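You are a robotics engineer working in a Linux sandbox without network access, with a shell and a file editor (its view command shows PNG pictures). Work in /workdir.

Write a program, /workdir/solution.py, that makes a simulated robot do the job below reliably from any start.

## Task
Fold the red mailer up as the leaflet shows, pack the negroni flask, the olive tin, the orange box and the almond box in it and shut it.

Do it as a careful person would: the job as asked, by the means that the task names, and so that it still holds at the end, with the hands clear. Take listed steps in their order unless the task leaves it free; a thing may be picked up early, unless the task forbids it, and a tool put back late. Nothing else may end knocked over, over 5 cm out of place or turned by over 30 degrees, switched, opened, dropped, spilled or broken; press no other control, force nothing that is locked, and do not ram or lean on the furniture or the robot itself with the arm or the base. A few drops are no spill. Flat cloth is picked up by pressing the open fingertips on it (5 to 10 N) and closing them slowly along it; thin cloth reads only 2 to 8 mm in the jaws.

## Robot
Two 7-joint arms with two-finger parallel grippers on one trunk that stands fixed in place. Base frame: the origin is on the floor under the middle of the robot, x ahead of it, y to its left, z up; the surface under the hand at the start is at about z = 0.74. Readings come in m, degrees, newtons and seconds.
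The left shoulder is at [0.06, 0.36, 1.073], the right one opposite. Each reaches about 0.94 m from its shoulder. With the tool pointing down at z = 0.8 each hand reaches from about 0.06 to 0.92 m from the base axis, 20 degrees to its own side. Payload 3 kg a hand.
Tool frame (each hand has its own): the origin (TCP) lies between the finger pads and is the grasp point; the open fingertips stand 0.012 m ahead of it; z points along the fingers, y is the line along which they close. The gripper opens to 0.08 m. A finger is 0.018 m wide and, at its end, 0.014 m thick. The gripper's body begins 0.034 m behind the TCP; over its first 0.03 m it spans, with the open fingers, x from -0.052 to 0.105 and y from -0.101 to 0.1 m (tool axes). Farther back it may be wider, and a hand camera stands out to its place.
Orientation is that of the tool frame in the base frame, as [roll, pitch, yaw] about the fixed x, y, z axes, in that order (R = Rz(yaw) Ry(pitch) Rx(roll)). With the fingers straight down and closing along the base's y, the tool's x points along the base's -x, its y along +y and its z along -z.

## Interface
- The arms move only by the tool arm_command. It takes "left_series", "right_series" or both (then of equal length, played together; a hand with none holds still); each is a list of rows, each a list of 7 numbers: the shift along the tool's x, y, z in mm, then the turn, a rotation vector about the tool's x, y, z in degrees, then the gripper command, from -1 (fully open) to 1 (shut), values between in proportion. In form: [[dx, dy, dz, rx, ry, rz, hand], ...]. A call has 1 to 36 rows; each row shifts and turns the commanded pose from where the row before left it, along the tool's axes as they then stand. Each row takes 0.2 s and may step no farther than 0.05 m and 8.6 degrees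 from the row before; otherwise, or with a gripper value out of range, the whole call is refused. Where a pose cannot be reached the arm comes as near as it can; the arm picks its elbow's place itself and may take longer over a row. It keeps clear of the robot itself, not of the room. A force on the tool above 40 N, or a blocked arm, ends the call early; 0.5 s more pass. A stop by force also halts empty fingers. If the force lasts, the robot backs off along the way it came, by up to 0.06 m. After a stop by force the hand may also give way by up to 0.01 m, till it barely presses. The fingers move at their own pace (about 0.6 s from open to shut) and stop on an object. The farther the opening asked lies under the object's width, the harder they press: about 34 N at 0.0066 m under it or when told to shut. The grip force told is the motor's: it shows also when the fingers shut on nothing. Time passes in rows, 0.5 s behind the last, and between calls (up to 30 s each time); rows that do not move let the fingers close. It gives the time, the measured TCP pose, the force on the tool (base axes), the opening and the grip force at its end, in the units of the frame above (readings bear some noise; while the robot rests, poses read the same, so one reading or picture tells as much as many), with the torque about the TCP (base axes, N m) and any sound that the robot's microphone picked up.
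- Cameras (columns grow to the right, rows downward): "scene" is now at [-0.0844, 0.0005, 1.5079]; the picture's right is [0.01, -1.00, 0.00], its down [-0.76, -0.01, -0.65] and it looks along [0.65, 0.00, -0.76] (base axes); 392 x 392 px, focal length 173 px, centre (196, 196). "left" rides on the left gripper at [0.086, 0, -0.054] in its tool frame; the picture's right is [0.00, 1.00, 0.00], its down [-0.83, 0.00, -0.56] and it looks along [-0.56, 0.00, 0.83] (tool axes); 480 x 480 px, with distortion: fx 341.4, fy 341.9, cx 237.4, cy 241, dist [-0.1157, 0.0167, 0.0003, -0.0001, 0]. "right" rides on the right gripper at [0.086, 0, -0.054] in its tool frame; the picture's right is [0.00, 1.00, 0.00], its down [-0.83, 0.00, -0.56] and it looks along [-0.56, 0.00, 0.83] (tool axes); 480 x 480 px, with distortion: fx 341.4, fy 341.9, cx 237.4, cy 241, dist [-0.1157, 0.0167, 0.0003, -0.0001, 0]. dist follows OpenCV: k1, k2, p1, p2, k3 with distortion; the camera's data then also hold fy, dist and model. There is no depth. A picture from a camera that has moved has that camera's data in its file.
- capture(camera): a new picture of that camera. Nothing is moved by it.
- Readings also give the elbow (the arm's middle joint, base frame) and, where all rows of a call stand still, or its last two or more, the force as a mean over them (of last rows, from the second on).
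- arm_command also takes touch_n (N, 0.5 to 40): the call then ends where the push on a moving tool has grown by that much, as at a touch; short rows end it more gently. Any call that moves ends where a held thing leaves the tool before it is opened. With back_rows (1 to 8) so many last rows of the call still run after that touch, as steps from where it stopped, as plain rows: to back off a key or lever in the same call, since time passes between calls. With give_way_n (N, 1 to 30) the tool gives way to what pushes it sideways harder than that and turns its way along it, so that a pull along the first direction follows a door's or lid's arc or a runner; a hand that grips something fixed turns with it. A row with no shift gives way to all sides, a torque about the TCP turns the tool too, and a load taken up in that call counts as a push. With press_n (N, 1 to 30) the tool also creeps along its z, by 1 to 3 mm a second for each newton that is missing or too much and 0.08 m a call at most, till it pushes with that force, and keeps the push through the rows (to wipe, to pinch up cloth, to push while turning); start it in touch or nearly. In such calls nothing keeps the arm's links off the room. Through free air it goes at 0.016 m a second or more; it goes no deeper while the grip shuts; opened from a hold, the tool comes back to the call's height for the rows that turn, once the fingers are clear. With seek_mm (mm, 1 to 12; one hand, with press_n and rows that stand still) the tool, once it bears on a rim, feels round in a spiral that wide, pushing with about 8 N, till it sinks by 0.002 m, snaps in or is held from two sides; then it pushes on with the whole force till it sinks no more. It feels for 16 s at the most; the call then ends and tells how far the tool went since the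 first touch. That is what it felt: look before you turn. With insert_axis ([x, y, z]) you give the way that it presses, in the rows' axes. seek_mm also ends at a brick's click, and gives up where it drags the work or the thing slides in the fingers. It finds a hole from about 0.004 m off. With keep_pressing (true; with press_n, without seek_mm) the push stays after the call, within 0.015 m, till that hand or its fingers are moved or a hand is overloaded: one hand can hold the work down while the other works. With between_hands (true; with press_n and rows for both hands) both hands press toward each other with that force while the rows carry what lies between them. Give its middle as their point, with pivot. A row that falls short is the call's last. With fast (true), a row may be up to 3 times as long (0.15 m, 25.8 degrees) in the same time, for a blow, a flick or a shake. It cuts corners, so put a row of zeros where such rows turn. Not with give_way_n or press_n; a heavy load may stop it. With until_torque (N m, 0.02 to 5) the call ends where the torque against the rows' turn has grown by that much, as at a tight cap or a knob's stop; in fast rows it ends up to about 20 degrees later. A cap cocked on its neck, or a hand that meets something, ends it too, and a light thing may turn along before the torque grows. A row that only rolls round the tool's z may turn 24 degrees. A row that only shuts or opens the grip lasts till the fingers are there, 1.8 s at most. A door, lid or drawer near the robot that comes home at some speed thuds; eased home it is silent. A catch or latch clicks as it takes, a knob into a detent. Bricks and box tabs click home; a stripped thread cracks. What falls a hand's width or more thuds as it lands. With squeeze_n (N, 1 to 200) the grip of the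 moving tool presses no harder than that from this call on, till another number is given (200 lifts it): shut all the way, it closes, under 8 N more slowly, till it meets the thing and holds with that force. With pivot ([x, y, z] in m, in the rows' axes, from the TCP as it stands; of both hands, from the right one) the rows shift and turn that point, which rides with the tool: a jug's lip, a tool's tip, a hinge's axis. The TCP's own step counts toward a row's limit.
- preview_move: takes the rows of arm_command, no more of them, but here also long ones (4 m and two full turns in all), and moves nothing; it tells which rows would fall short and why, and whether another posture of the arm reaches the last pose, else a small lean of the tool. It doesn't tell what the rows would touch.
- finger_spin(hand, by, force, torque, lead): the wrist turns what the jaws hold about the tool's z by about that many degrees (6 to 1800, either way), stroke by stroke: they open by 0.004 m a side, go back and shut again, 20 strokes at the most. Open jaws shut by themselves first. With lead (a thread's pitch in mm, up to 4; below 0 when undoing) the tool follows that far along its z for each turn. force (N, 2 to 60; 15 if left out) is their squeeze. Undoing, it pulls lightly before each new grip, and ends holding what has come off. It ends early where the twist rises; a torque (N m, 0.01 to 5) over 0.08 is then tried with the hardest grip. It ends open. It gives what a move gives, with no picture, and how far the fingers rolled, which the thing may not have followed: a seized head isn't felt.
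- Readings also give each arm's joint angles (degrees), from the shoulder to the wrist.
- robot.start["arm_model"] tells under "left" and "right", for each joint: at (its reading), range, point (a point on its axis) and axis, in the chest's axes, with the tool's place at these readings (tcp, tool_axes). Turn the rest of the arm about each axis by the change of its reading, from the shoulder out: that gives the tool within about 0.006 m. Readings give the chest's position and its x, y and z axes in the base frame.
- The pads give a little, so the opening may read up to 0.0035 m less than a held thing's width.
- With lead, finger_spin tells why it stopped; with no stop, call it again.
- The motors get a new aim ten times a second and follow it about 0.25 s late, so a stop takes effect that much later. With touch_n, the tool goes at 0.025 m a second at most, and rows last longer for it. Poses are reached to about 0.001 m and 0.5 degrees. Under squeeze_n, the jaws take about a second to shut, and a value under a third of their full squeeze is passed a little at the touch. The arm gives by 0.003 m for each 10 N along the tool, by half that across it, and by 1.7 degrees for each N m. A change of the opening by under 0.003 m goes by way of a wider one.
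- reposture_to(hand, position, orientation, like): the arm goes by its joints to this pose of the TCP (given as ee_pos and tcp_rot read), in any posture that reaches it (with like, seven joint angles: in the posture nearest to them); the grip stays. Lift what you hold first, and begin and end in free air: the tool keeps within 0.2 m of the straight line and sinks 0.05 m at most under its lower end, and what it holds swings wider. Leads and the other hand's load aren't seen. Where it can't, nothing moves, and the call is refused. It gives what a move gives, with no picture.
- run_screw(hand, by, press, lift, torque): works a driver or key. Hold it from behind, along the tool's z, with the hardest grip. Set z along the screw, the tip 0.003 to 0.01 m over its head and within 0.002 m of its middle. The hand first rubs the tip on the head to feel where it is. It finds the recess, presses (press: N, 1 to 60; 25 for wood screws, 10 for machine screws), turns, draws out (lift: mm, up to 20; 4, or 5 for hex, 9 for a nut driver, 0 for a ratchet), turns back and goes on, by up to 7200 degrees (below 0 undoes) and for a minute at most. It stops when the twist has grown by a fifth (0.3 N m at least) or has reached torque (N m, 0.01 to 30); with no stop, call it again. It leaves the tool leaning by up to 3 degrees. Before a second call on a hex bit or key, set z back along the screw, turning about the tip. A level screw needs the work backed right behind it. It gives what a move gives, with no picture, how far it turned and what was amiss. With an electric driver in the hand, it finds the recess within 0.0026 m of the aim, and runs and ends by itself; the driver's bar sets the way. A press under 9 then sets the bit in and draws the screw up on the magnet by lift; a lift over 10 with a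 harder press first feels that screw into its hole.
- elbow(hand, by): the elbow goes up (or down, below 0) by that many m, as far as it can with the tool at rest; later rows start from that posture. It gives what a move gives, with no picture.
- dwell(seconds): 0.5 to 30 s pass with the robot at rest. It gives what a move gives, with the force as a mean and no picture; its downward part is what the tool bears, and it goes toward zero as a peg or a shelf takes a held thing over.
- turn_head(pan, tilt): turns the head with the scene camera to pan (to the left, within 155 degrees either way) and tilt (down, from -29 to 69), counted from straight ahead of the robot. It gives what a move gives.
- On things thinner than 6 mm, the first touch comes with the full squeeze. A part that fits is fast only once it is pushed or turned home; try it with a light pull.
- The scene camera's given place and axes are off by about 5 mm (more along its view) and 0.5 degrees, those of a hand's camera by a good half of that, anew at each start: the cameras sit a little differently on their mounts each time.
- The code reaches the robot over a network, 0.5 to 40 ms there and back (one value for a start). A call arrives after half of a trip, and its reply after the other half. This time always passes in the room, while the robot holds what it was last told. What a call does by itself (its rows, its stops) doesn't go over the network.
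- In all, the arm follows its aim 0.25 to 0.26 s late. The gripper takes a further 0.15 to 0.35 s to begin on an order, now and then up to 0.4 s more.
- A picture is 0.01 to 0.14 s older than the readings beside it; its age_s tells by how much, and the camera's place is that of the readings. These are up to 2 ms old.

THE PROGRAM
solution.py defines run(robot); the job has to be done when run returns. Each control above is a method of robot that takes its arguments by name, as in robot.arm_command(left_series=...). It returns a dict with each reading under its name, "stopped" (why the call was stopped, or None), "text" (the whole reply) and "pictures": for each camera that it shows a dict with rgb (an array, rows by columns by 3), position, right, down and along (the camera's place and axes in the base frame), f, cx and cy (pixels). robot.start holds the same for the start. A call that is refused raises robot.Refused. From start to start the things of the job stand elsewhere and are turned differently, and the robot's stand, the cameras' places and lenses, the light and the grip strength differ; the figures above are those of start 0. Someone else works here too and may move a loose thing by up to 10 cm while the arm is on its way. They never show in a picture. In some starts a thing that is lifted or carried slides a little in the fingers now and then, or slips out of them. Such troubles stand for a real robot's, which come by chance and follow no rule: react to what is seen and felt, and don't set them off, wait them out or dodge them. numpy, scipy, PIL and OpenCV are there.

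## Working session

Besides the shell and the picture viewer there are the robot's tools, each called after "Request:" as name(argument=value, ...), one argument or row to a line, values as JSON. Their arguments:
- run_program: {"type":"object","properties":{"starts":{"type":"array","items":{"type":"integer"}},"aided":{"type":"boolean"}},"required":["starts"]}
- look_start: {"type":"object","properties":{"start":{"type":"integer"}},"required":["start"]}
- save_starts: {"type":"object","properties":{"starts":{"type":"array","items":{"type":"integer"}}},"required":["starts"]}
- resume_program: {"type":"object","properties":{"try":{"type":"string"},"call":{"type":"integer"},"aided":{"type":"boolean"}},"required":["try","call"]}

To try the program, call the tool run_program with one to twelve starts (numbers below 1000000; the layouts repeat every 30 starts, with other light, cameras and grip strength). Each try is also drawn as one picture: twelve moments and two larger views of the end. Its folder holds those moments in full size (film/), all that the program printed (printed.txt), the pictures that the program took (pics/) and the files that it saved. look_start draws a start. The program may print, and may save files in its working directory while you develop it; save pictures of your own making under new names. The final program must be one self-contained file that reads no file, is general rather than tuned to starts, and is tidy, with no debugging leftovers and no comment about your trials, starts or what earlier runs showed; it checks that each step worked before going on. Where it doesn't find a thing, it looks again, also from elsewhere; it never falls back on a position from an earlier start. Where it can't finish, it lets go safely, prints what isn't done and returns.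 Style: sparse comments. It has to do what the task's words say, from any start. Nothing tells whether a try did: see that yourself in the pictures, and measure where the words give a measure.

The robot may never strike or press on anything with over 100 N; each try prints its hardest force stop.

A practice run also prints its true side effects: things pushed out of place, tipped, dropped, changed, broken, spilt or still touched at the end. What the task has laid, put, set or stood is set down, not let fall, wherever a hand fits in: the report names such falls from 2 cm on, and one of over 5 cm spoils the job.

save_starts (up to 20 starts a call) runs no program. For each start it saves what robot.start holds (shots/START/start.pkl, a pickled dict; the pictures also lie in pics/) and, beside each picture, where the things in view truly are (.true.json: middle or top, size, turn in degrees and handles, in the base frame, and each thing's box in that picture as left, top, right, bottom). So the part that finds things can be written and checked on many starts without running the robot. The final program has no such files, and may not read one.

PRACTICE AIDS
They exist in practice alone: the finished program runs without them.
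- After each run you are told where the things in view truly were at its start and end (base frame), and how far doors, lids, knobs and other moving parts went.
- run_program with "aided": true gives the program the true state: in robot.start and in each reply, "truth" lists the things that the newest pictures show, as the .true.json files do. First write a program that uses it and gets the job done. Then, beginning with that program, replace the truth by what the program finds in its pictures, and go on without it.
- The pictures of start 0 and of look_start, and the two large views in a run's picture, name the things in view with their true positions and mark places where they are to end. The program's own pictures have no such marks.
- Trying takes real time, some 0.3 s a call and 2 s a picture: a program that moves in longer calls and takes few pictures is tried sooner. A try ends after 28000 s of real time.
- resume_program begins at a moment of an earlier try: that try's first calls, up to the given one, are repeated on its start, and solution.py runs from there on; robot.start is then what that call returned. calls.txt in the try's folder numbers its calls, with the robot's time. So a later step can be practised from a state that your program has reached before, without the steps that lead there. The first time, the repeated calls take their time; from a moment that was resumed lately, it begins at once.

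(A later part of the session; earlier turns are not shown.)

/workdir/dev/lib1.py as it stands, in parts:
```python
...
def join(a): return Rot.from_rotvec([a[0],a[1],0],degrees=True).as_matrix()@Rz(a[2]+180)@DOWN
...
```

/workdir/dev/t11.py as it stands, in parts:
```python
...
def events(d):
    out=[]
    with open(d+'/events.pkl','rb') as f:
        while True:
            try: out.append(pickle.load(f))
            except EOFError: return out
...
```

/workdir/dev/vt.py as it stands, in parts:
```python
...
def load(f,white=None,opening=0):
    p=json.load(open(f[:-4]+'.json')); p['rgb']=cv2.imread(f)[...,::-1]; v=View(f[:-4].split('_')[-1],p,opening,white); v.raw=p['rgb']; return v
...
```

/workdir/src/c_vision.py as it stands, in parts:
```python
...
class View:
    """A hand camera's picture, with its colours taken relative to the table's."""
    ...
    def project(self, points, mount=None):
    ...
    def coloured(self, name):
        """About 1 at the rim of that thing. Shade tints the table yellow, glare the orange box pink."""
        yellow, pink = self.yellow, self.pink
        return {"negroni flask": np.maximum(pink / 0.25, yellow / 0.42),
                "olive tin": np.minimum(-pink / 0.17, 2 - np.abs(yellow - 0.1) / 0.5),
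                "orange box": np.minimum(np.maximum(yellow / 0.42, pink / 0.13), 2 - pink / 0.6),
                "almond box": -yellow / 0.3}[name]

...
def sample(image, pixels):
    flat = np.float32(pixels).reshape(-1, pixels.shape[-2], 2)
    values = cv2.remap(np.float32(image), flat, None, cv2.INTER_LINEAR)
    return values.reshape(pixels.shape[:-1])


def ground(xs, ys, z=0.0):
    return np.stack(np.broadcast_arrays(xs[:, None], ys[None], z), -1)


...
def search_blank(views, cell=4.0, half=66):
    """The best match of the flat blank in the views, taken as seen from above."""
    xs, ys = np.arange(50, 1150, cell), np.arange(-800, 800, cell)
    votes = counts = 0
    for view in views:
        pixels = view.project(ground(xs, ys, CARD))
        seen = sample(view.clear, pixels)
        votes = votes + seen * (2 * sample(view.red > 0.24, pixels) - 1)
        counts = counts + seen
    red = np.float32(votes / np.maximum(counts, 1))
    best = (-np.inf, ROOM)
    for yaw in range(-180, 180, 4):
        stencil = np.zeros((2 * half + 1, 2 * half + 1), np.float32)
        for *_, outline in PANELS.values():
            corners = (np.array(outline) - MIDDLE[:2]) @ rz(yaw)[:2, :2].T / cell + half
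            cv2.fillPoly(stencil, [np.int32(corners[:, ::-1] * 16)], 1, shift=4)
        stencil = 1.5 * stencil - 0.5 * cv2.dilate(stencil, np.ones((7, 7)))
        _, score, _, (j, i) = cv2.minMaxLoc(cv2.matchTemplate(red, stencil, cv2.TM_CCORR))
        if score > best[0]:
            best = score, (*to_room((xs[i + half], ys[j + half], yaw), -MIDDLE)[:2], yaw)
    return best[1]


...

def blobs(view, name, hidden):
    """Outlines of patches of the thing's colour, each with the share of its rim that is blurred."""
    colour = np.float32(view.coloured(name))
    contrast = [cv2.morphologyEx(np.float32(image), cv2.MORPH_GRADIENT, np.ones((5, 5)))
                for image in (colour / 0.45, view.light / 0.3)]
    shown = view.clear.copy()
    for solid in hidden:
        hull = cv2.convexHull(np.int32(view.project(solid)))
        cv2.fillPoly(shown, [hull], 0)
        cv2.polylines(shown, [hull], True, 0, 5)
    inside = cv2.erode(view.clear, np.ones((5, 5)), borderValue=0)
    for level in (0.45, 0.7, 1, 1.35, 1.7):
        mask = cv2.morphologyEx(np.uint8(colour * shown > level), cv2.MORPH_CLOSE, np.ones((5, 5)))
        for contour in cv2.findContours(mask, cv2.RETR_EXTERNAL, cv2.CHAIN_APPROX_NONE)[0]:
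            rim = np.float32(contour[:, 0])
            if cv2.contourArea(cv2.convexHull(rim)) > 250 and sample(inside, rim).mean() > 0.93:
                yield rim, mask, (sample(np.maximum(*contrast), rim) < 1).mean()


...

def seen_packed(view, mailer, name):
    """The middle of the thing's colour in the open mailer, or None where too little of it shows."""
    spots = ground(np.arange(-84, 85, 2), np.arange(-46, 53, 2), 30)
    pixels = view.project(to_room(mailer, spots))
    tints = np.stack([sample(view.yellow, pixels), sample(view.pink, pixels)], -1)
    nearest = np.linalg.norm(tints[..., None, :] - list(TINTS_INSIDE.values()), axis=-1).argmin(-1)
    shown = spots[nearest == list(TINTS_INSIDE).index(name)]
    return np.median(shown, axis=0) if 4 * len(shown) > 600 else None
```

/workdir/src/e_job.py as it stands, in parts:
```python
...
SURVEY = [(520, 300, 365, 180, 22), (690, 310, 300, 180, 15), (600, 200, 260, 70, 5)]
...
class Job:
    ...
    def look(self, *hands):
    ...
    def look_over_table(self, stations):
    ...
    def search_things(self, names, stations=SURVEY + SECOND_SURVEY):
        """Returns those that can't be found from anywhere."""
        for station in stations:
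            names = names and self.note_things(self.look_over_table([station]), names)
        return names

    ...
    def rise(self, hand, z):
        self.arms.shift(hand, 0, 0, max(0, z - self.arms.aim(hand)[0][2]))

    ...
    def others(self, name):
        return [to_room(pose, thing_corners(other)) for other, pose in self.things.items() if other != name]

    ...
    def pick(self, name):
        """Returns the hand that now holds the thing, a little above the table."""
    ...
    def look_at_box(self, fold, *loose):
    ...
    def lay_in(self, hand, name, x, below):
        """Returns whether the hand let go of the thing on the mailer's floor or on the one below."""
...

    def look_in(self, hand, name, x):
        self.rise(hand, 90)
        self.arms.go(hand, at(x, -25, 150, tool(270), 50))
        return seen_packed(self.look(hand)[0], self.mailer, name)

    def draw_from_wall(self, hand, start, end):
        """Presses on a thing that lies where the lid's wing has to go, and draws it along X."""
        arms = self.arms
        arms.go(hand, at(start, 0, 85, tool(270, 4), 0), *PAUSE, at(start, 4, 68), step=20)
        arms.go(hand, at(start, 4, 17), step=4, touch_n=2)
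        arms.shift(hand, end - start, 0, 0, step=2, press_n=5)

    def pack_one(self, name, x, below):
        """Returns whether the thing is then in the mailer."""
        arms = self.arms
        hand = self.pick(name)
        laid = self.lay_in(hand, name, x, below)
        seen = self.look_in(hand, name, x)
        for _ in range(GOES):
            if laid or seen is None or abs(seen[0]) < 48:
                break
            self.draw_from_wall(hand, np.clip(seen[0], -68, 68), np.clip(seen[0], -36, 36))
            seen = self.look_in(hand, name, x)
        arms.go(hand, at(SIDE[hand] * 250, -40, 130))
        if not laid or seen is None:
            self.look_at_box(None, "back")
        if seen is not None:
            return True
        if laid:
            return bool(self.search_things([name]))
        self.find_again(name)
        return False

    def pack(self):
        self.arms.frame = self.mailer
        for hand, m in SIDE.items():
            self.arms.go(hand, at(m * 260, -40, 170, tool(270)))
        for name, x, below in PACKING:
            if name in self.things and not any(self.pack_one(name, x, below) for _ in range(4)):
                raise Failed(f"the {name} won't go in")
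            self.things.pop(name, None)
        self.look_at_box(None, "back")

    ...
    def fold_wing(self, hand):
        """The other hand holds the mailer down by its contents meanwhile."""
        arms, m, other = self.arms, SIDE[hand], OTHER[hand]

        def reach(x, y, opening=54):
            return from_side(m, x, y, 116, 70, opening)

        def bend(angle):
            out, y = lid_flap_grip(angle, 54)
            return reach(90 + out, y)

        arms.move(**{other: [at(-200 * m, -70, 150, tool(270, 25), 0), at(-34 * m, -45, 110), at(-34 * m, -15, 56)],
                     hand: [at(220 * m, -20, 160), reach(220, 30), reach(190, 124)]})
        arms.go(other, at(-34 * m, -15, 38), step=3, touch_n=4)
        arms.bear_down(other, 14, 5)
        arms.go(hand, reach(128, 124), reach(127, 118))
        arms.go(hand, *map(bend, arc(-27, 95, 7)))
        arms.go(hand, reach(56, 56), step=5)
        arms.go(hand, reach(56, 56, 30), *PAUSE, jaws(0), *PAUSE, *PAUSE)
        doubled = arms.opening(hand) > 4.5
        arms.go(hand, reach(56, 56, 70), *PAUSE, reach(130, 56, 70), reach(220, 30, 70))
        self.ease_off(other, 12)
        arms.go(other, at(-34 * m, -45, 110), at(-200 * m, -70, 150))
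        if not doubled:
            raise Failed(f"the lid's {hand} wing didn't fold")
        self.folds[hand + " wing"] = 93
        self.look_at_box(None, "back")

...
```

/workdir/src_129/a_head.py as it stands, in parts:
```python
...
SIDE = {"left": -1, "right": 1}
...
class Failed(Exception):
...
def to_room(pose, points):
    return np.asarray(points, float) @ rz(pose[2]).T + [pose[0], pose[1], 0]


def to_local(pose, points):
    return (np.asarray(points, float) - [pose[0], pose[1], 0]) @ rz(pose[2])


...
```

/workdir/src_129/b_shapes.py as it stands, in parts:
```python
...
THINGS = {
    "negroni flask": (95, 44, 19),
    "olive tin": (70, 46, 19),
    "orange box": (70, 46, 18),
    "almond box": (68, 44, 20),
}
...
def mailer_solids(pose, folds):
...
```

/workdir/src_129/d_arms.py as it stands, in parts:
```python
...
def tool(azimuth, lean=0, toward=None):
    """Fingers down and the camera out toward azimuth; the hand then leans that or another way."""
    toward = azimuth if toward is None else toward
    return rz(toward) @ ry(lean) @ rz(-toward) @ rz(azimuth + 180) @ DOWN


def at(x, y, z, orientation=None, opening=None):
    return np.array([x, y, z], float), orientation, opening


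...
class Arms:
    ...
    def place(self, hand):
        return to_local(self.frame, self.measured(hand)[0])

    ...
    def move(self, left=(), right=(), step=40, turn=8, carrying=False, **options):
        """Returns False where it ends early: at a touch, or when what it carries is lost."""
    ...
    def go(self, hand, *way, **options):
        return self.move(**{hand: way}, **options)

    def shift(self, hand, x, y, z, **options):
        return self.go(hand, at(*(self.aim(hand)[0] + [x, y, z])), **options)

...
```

View /workdir/dev/v.png

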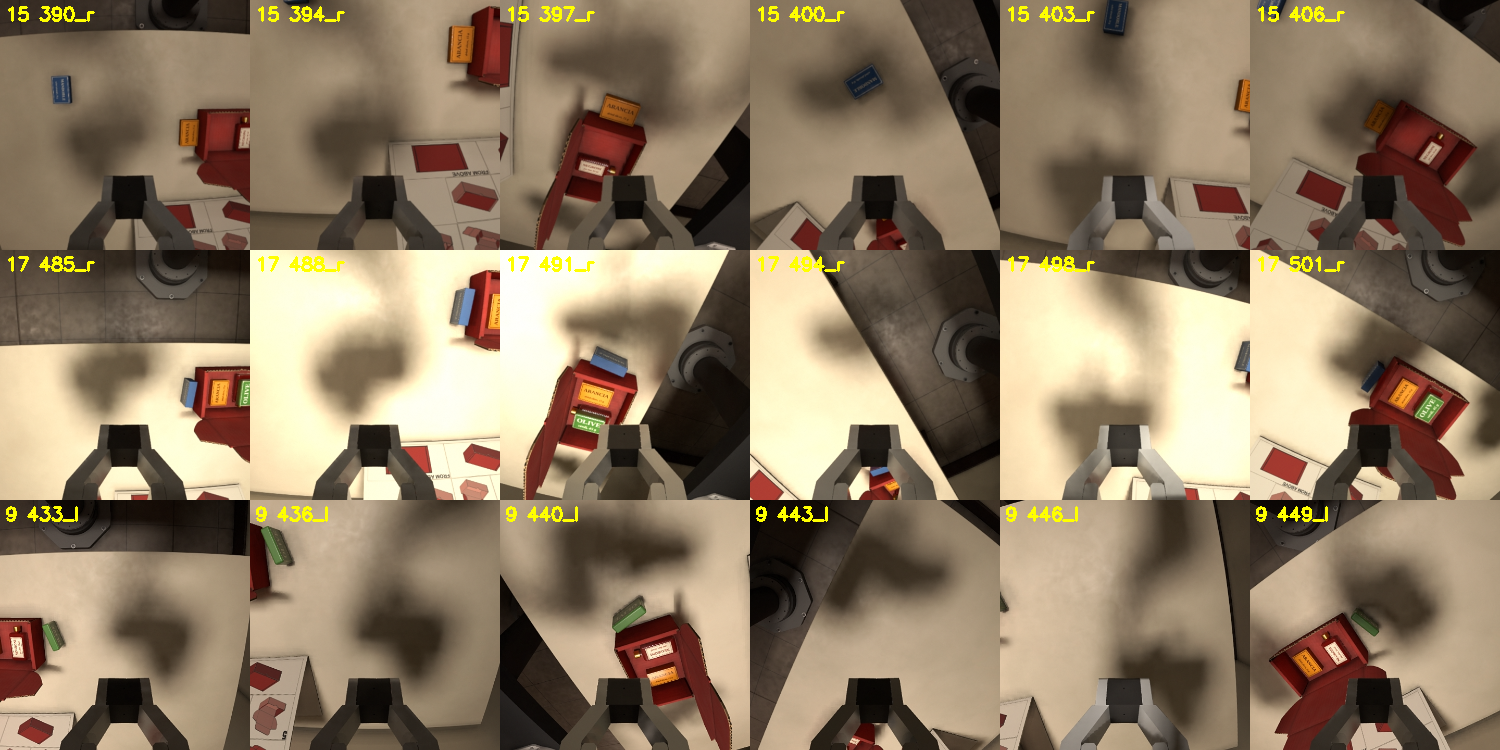

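```bash
cd /workdir && python3 - <<'E'
def rep(a,b):
    global s
    assert s.count(a)==1,(s.count(a),a)
    s=s.replace(a,b)
p='src/c_vision.py'; s=open(p).read()
rep('''    shown = view.clear.copy()
    for solid in hidden:
        hull = cv2.convexHull(np.int32(view.project(solid)))
        cv2.fillPoly(shown, [hull], 0)
        cv2.polylines(shown, [hull], True, 0, 5)
    inside =''','''    shown = unhidden(view, hidden)
    inside =''')
rep('''def blobs(view, name, hidden):''','''def unhidden(view, hidden):
    shown = view.clear.copy()
    for solid in hidden:
        hull = cv2.convexHull(np.int32(view.project(solid)))
        cv2.fillPoly(shown, [hull], 0)
        cv2.polylines(shown, [hull], True, 0, 5)
    return shown


def blobs(view, name, hidden):''')
rep('''def seen_packed(view, mailer, name):''','''def seen_beside(views, mailer, name, hidden):
    """The middle of the thing's colour beside the mailer, however the thing stands there, or None."""
    spots = ground(np.r_[-280:-102:3.0, 103:281:3.0], np.arange(-90, 70, 3.0), 10)
    votes = 0
    for view in views:
        pixels = view.project(to_room(mailer, spots))
        shown = sample(unhidden(view, hidden), pixels) > 0.99
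        votes = votes + shown * np.sign(sample(view.coloured(name), pixels) - LEVEL)
    found = spots[votes >= 2]
    AREA.append(9 * len(found))
    return np.median(found, axis=0) if 9 * len(found) > 500 else None


def seen_packed(view, mailer, name):''')
open(p,'w').write(s)
p='src/e_job.py'; s=open(p).read()
i=s.index('    def look_in(self'); j=s.index('    def pack(self):')
s=s[:i]+'''    def look_in(self, hand, name, x):
        self.rise(hand, 90)
        self.arms.go(hand, at(x, -25, 150, tool(270), 50))
        seen = seen_packed(self.look(hand)[0], self.mailer, name)
        self.arms.go(hand, at(SIDE[hand] * 250, -40, 130))
        return seen

    def draw_from_wall(self, hand, start, end, y=4):
        """Presses on a thing that has fallen by a side wall and draws it along X. Returns its height."""
        arms = self.arms
        arms.frame = self.mailer
        arms.move(**{side: [at(m * 260, -40, 170, tool(270), 0)] for side, m in SIDE.items()})
        arms.go(hand, at(start, y - 15, 110, tool(270, 4)), at(start, y, 76), step=25)
        arms.go(hand, at(start, y, 16), step=4, touch_n=2)
        if arms.place(hand)[2] > 16.8:
            arms.shift(hand, end - start, 0, 0, step=2, press_n=5)
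        return arms.place(hand)[2]

    def pack_one(self, name, x, below):
        """Returns whether the thing is then in the mailer."""
        hand = self.pick(name)
        laid, felt = self.lay_in(hand, name, x, below), False
        for _ in range(4):
            seen = self.look_in(hand, name, x)
            if laid and seen is not None:
                return True
            self.look_at_box(None, "back")
            if not self.search_things([name]):
                return False
            hidden = self.others(name) + mailer_solids(self.mailer, self.folds)
            beside = seen_beside(self.look_over_table(SURVEY[::-1]), self.mailer, name, hidden)
            if beside is not None:
                start = np.copysign(max(abs(beside[0]), 119), beside[0])
                self.draw_from_wall(hand, start, start + np.copysign(55, start), min(beside[1], 4))
            elif laid or (felt if seen is None else abs(seen[0]) < 48):
                return True
            else:
                # The lid's wing needs the room along the wall.
                start = 60 * np.sign(x) if seen is None else np.clip(seen[0], -66, 66)
                felt = self.draw_from_wall(hand, start, np.copysign(20 if below else 32, start)) > below + 18
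        raise Failed(f"the {name} has fallen where it can't be got at")

'''+s[j:]
rep("at(-34 * m, -15, 38), step=3, touch_n=4)","at(-34 * m, -15, 23), step=3, touch_n=4)")
open(p,'w').write(s)
E
cat > dev/t12.py <<'E'
import glob,json,pickle,sys,numpy as np,cv2
exec(''.join(open(f).read() for f in sorted(glob.glob('src/[a-e]_*.py'))))
AREA=[]
for d in sorted(glob.glob(f'runs/{sys.argv[1]}_*')):
    pics={}
    for f in glob.glob(d+'/pics/*.json'):
        if 'true' in f: continue
        j=json.load(open(f)); pics[f]=j
    fs=sorted(pics); P=np.array([pics[f]['position'] for f in fs])
    ev=[]; fh=open(d+'/events.pkl','rb')
    while True:
        try: ev.append(pickle.load(fh))
        except EOFError: break
    def view(v):
        f=fs[np.linalg.norm(P-v[1],axis=1).argmin()]; j=dict(pics[f]); j['rgb']=cv2.imread(f[:-5]+'.png')[...,::-1]
        w=View(v[0],j,v[2],v[3]); w.mount=v[4]; return w
    for i,e in enumerate(ev):
        if e['kind']!='packed': continue
        nxt=[]
        for g in ev[i+1:]:
            if g['kind']=='loc' and not nxt: continue
            if g['kind']=='find' and len(g['views'])==2: nxt.append(g)
            else: break
        if len(nxt)<3: continue
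        views=[view(v) for g in nxt[:3] for v in g['views']]; t=nxt[0]['truth'][e['name']]
        print(d[-7:],e['name'],np.round(to_local(e['mailer'],np.array(t['centre'])*1000))[:2],t['tilt'])
        for LEVEL in (0.8,1.0,1.3):
            AREA.clear(); r=[seen_beside(views,e['mailer'],n,nxt[0]['a'][0]) for n in THINGS]
            print('   ',LEVEL,AREA,[None if x is None else x[:2].tolist() for x in r])
E
python3 dev/t12.py 130
```

```text
start14 negroni flask [-169.    9.] 180
    0.8 [3528, 27, 738, 0] [[-169.0, 15.0], None, [-169.0, 0.0], None]
    1.0 [3348, 0, 477, 0] [[-169.0, 15.0], None, None, None]
    1.3 [3150, 0, 171, 0] [[-169.0, 18.0], None, None, None]
start14 negroni flask [-33.   5.] 180
    0.8 [0, 0, 0, 0] [None, None, None, None]
    1.0 [0, 0, 0, 0] [None, None, None, None]
    1.3 [0, 0, 0, 0] [None, None, None, None]
start15 orange box [123.   1.] 0
    0.8 [2664, 0, 2664, 0] [[130.0, 0.0], None, [130.0, 0.0], None]
    1.0 [2493, 0, 2493, 0] [[130.0, 0.0], None, [130.0, 0.0], None]
    1.3 [2358, 0, 2358, 0] [[127.0, 0.0], None, [127.0, 0.0], None]
start16 orange box [125.   3.] 0
    0.8 [2745, 0, 2745, 0] [[130.0, 3.0], None, [130.0, 3.0], None]
    1.0 [2655, 0, 2655, 0] [[130.0, 3.0], None, [130.0, 3.0], None]
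    1.3 [2511, 0, 2511, 0] [[130.0, 3.0], None, [130.0, 3.0], None]
start17 negroni flask [-33.   3.] 180
    0.8 [0, 0, 0, 0] [None, None, None, None]
    1.0 [0, 0, 0, 0] [None, None, None, None]
    1.3 [0, 0, 0, 0] [None, None, None, None]
start17 almond box [122.   2.] 90
    0.8 [0, 0, 0, 684] [None, None, None, [115.0, 9.0]]
    1.0 [0, 0, 0, 603] [None, None, None, [115.0, 12.0]]
    1.3 [0, 0, 0, 513] [None, None, None, [115.0, 12.0]]
_start9 olive tin [-140.  -20.] 90
    0.8 [0, 1440, 0, 0] [None, [-127.0, -15.0], None, None]
    1.0 [0, 1314, 0, 0] [None, [-125.5, -15.0], None, None]
    1.3 [0, 1224, 0, 0] [None, [-124.0, -15.0], None, None]
```

```bash
cd /workdir && sed -i 's/np.arange(-90, 70, 3.0), 10)/np.arange(-90, 70, 3.0), 20)/' src/c_vision.py && python3 dev/t12.py 130 | grep -v -E "^    (0.8|1.3)" && python3 - <<'E'
p='src/c_vision.py'; s=open(p).read()
s=s.replace("pixels) - LEVEL)","pixels) - 1)").replace("    AREA.append(9 * len(found))\n","").replace("9 * len(found) > 500","9 * len(found) > 300")
open(p,'w').write(s)
E
grep -n "LEVEL\|AREA" src/*.py; SCENE=0 EXP=dev/x_drop.py dev/b && echo ok
```

```text
start14 negroni flask [-169.    9.] 180
    1.0 [3105, 0, 387, 0] [[-172.0, 15.0], None, None, None]
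start14 negroni flask [-33.   5.] 180
    1.0 [0, 0, 0, 0] [None, None, None, None]
start15 orange box [123.   1.] 0
    1.0 [2439, 0, 2439, 0] [[133.0, 0.0], None, [133.0, 0.0], None]
start16 orange box [125.   3.] 0
    1.0 [2484, 0, 2484, 0] [[133.0, 6.0], None, [133.0, 6.0], None]
start17 negroni flask [-33.   3.] 180
    1.0 [0, 0, 0, 0] [None, None, None, None]
start17 almond box [122.   2.] 90
    1.0 [0, 0, 0, 666] [None, None, None, [118.0, 9.0]]
_start9 olive tin [-140.  -20.] 90
    1.0 [0, 1296, 0, 0] [None, [-130.0, -15.0], None, None]
ok
```

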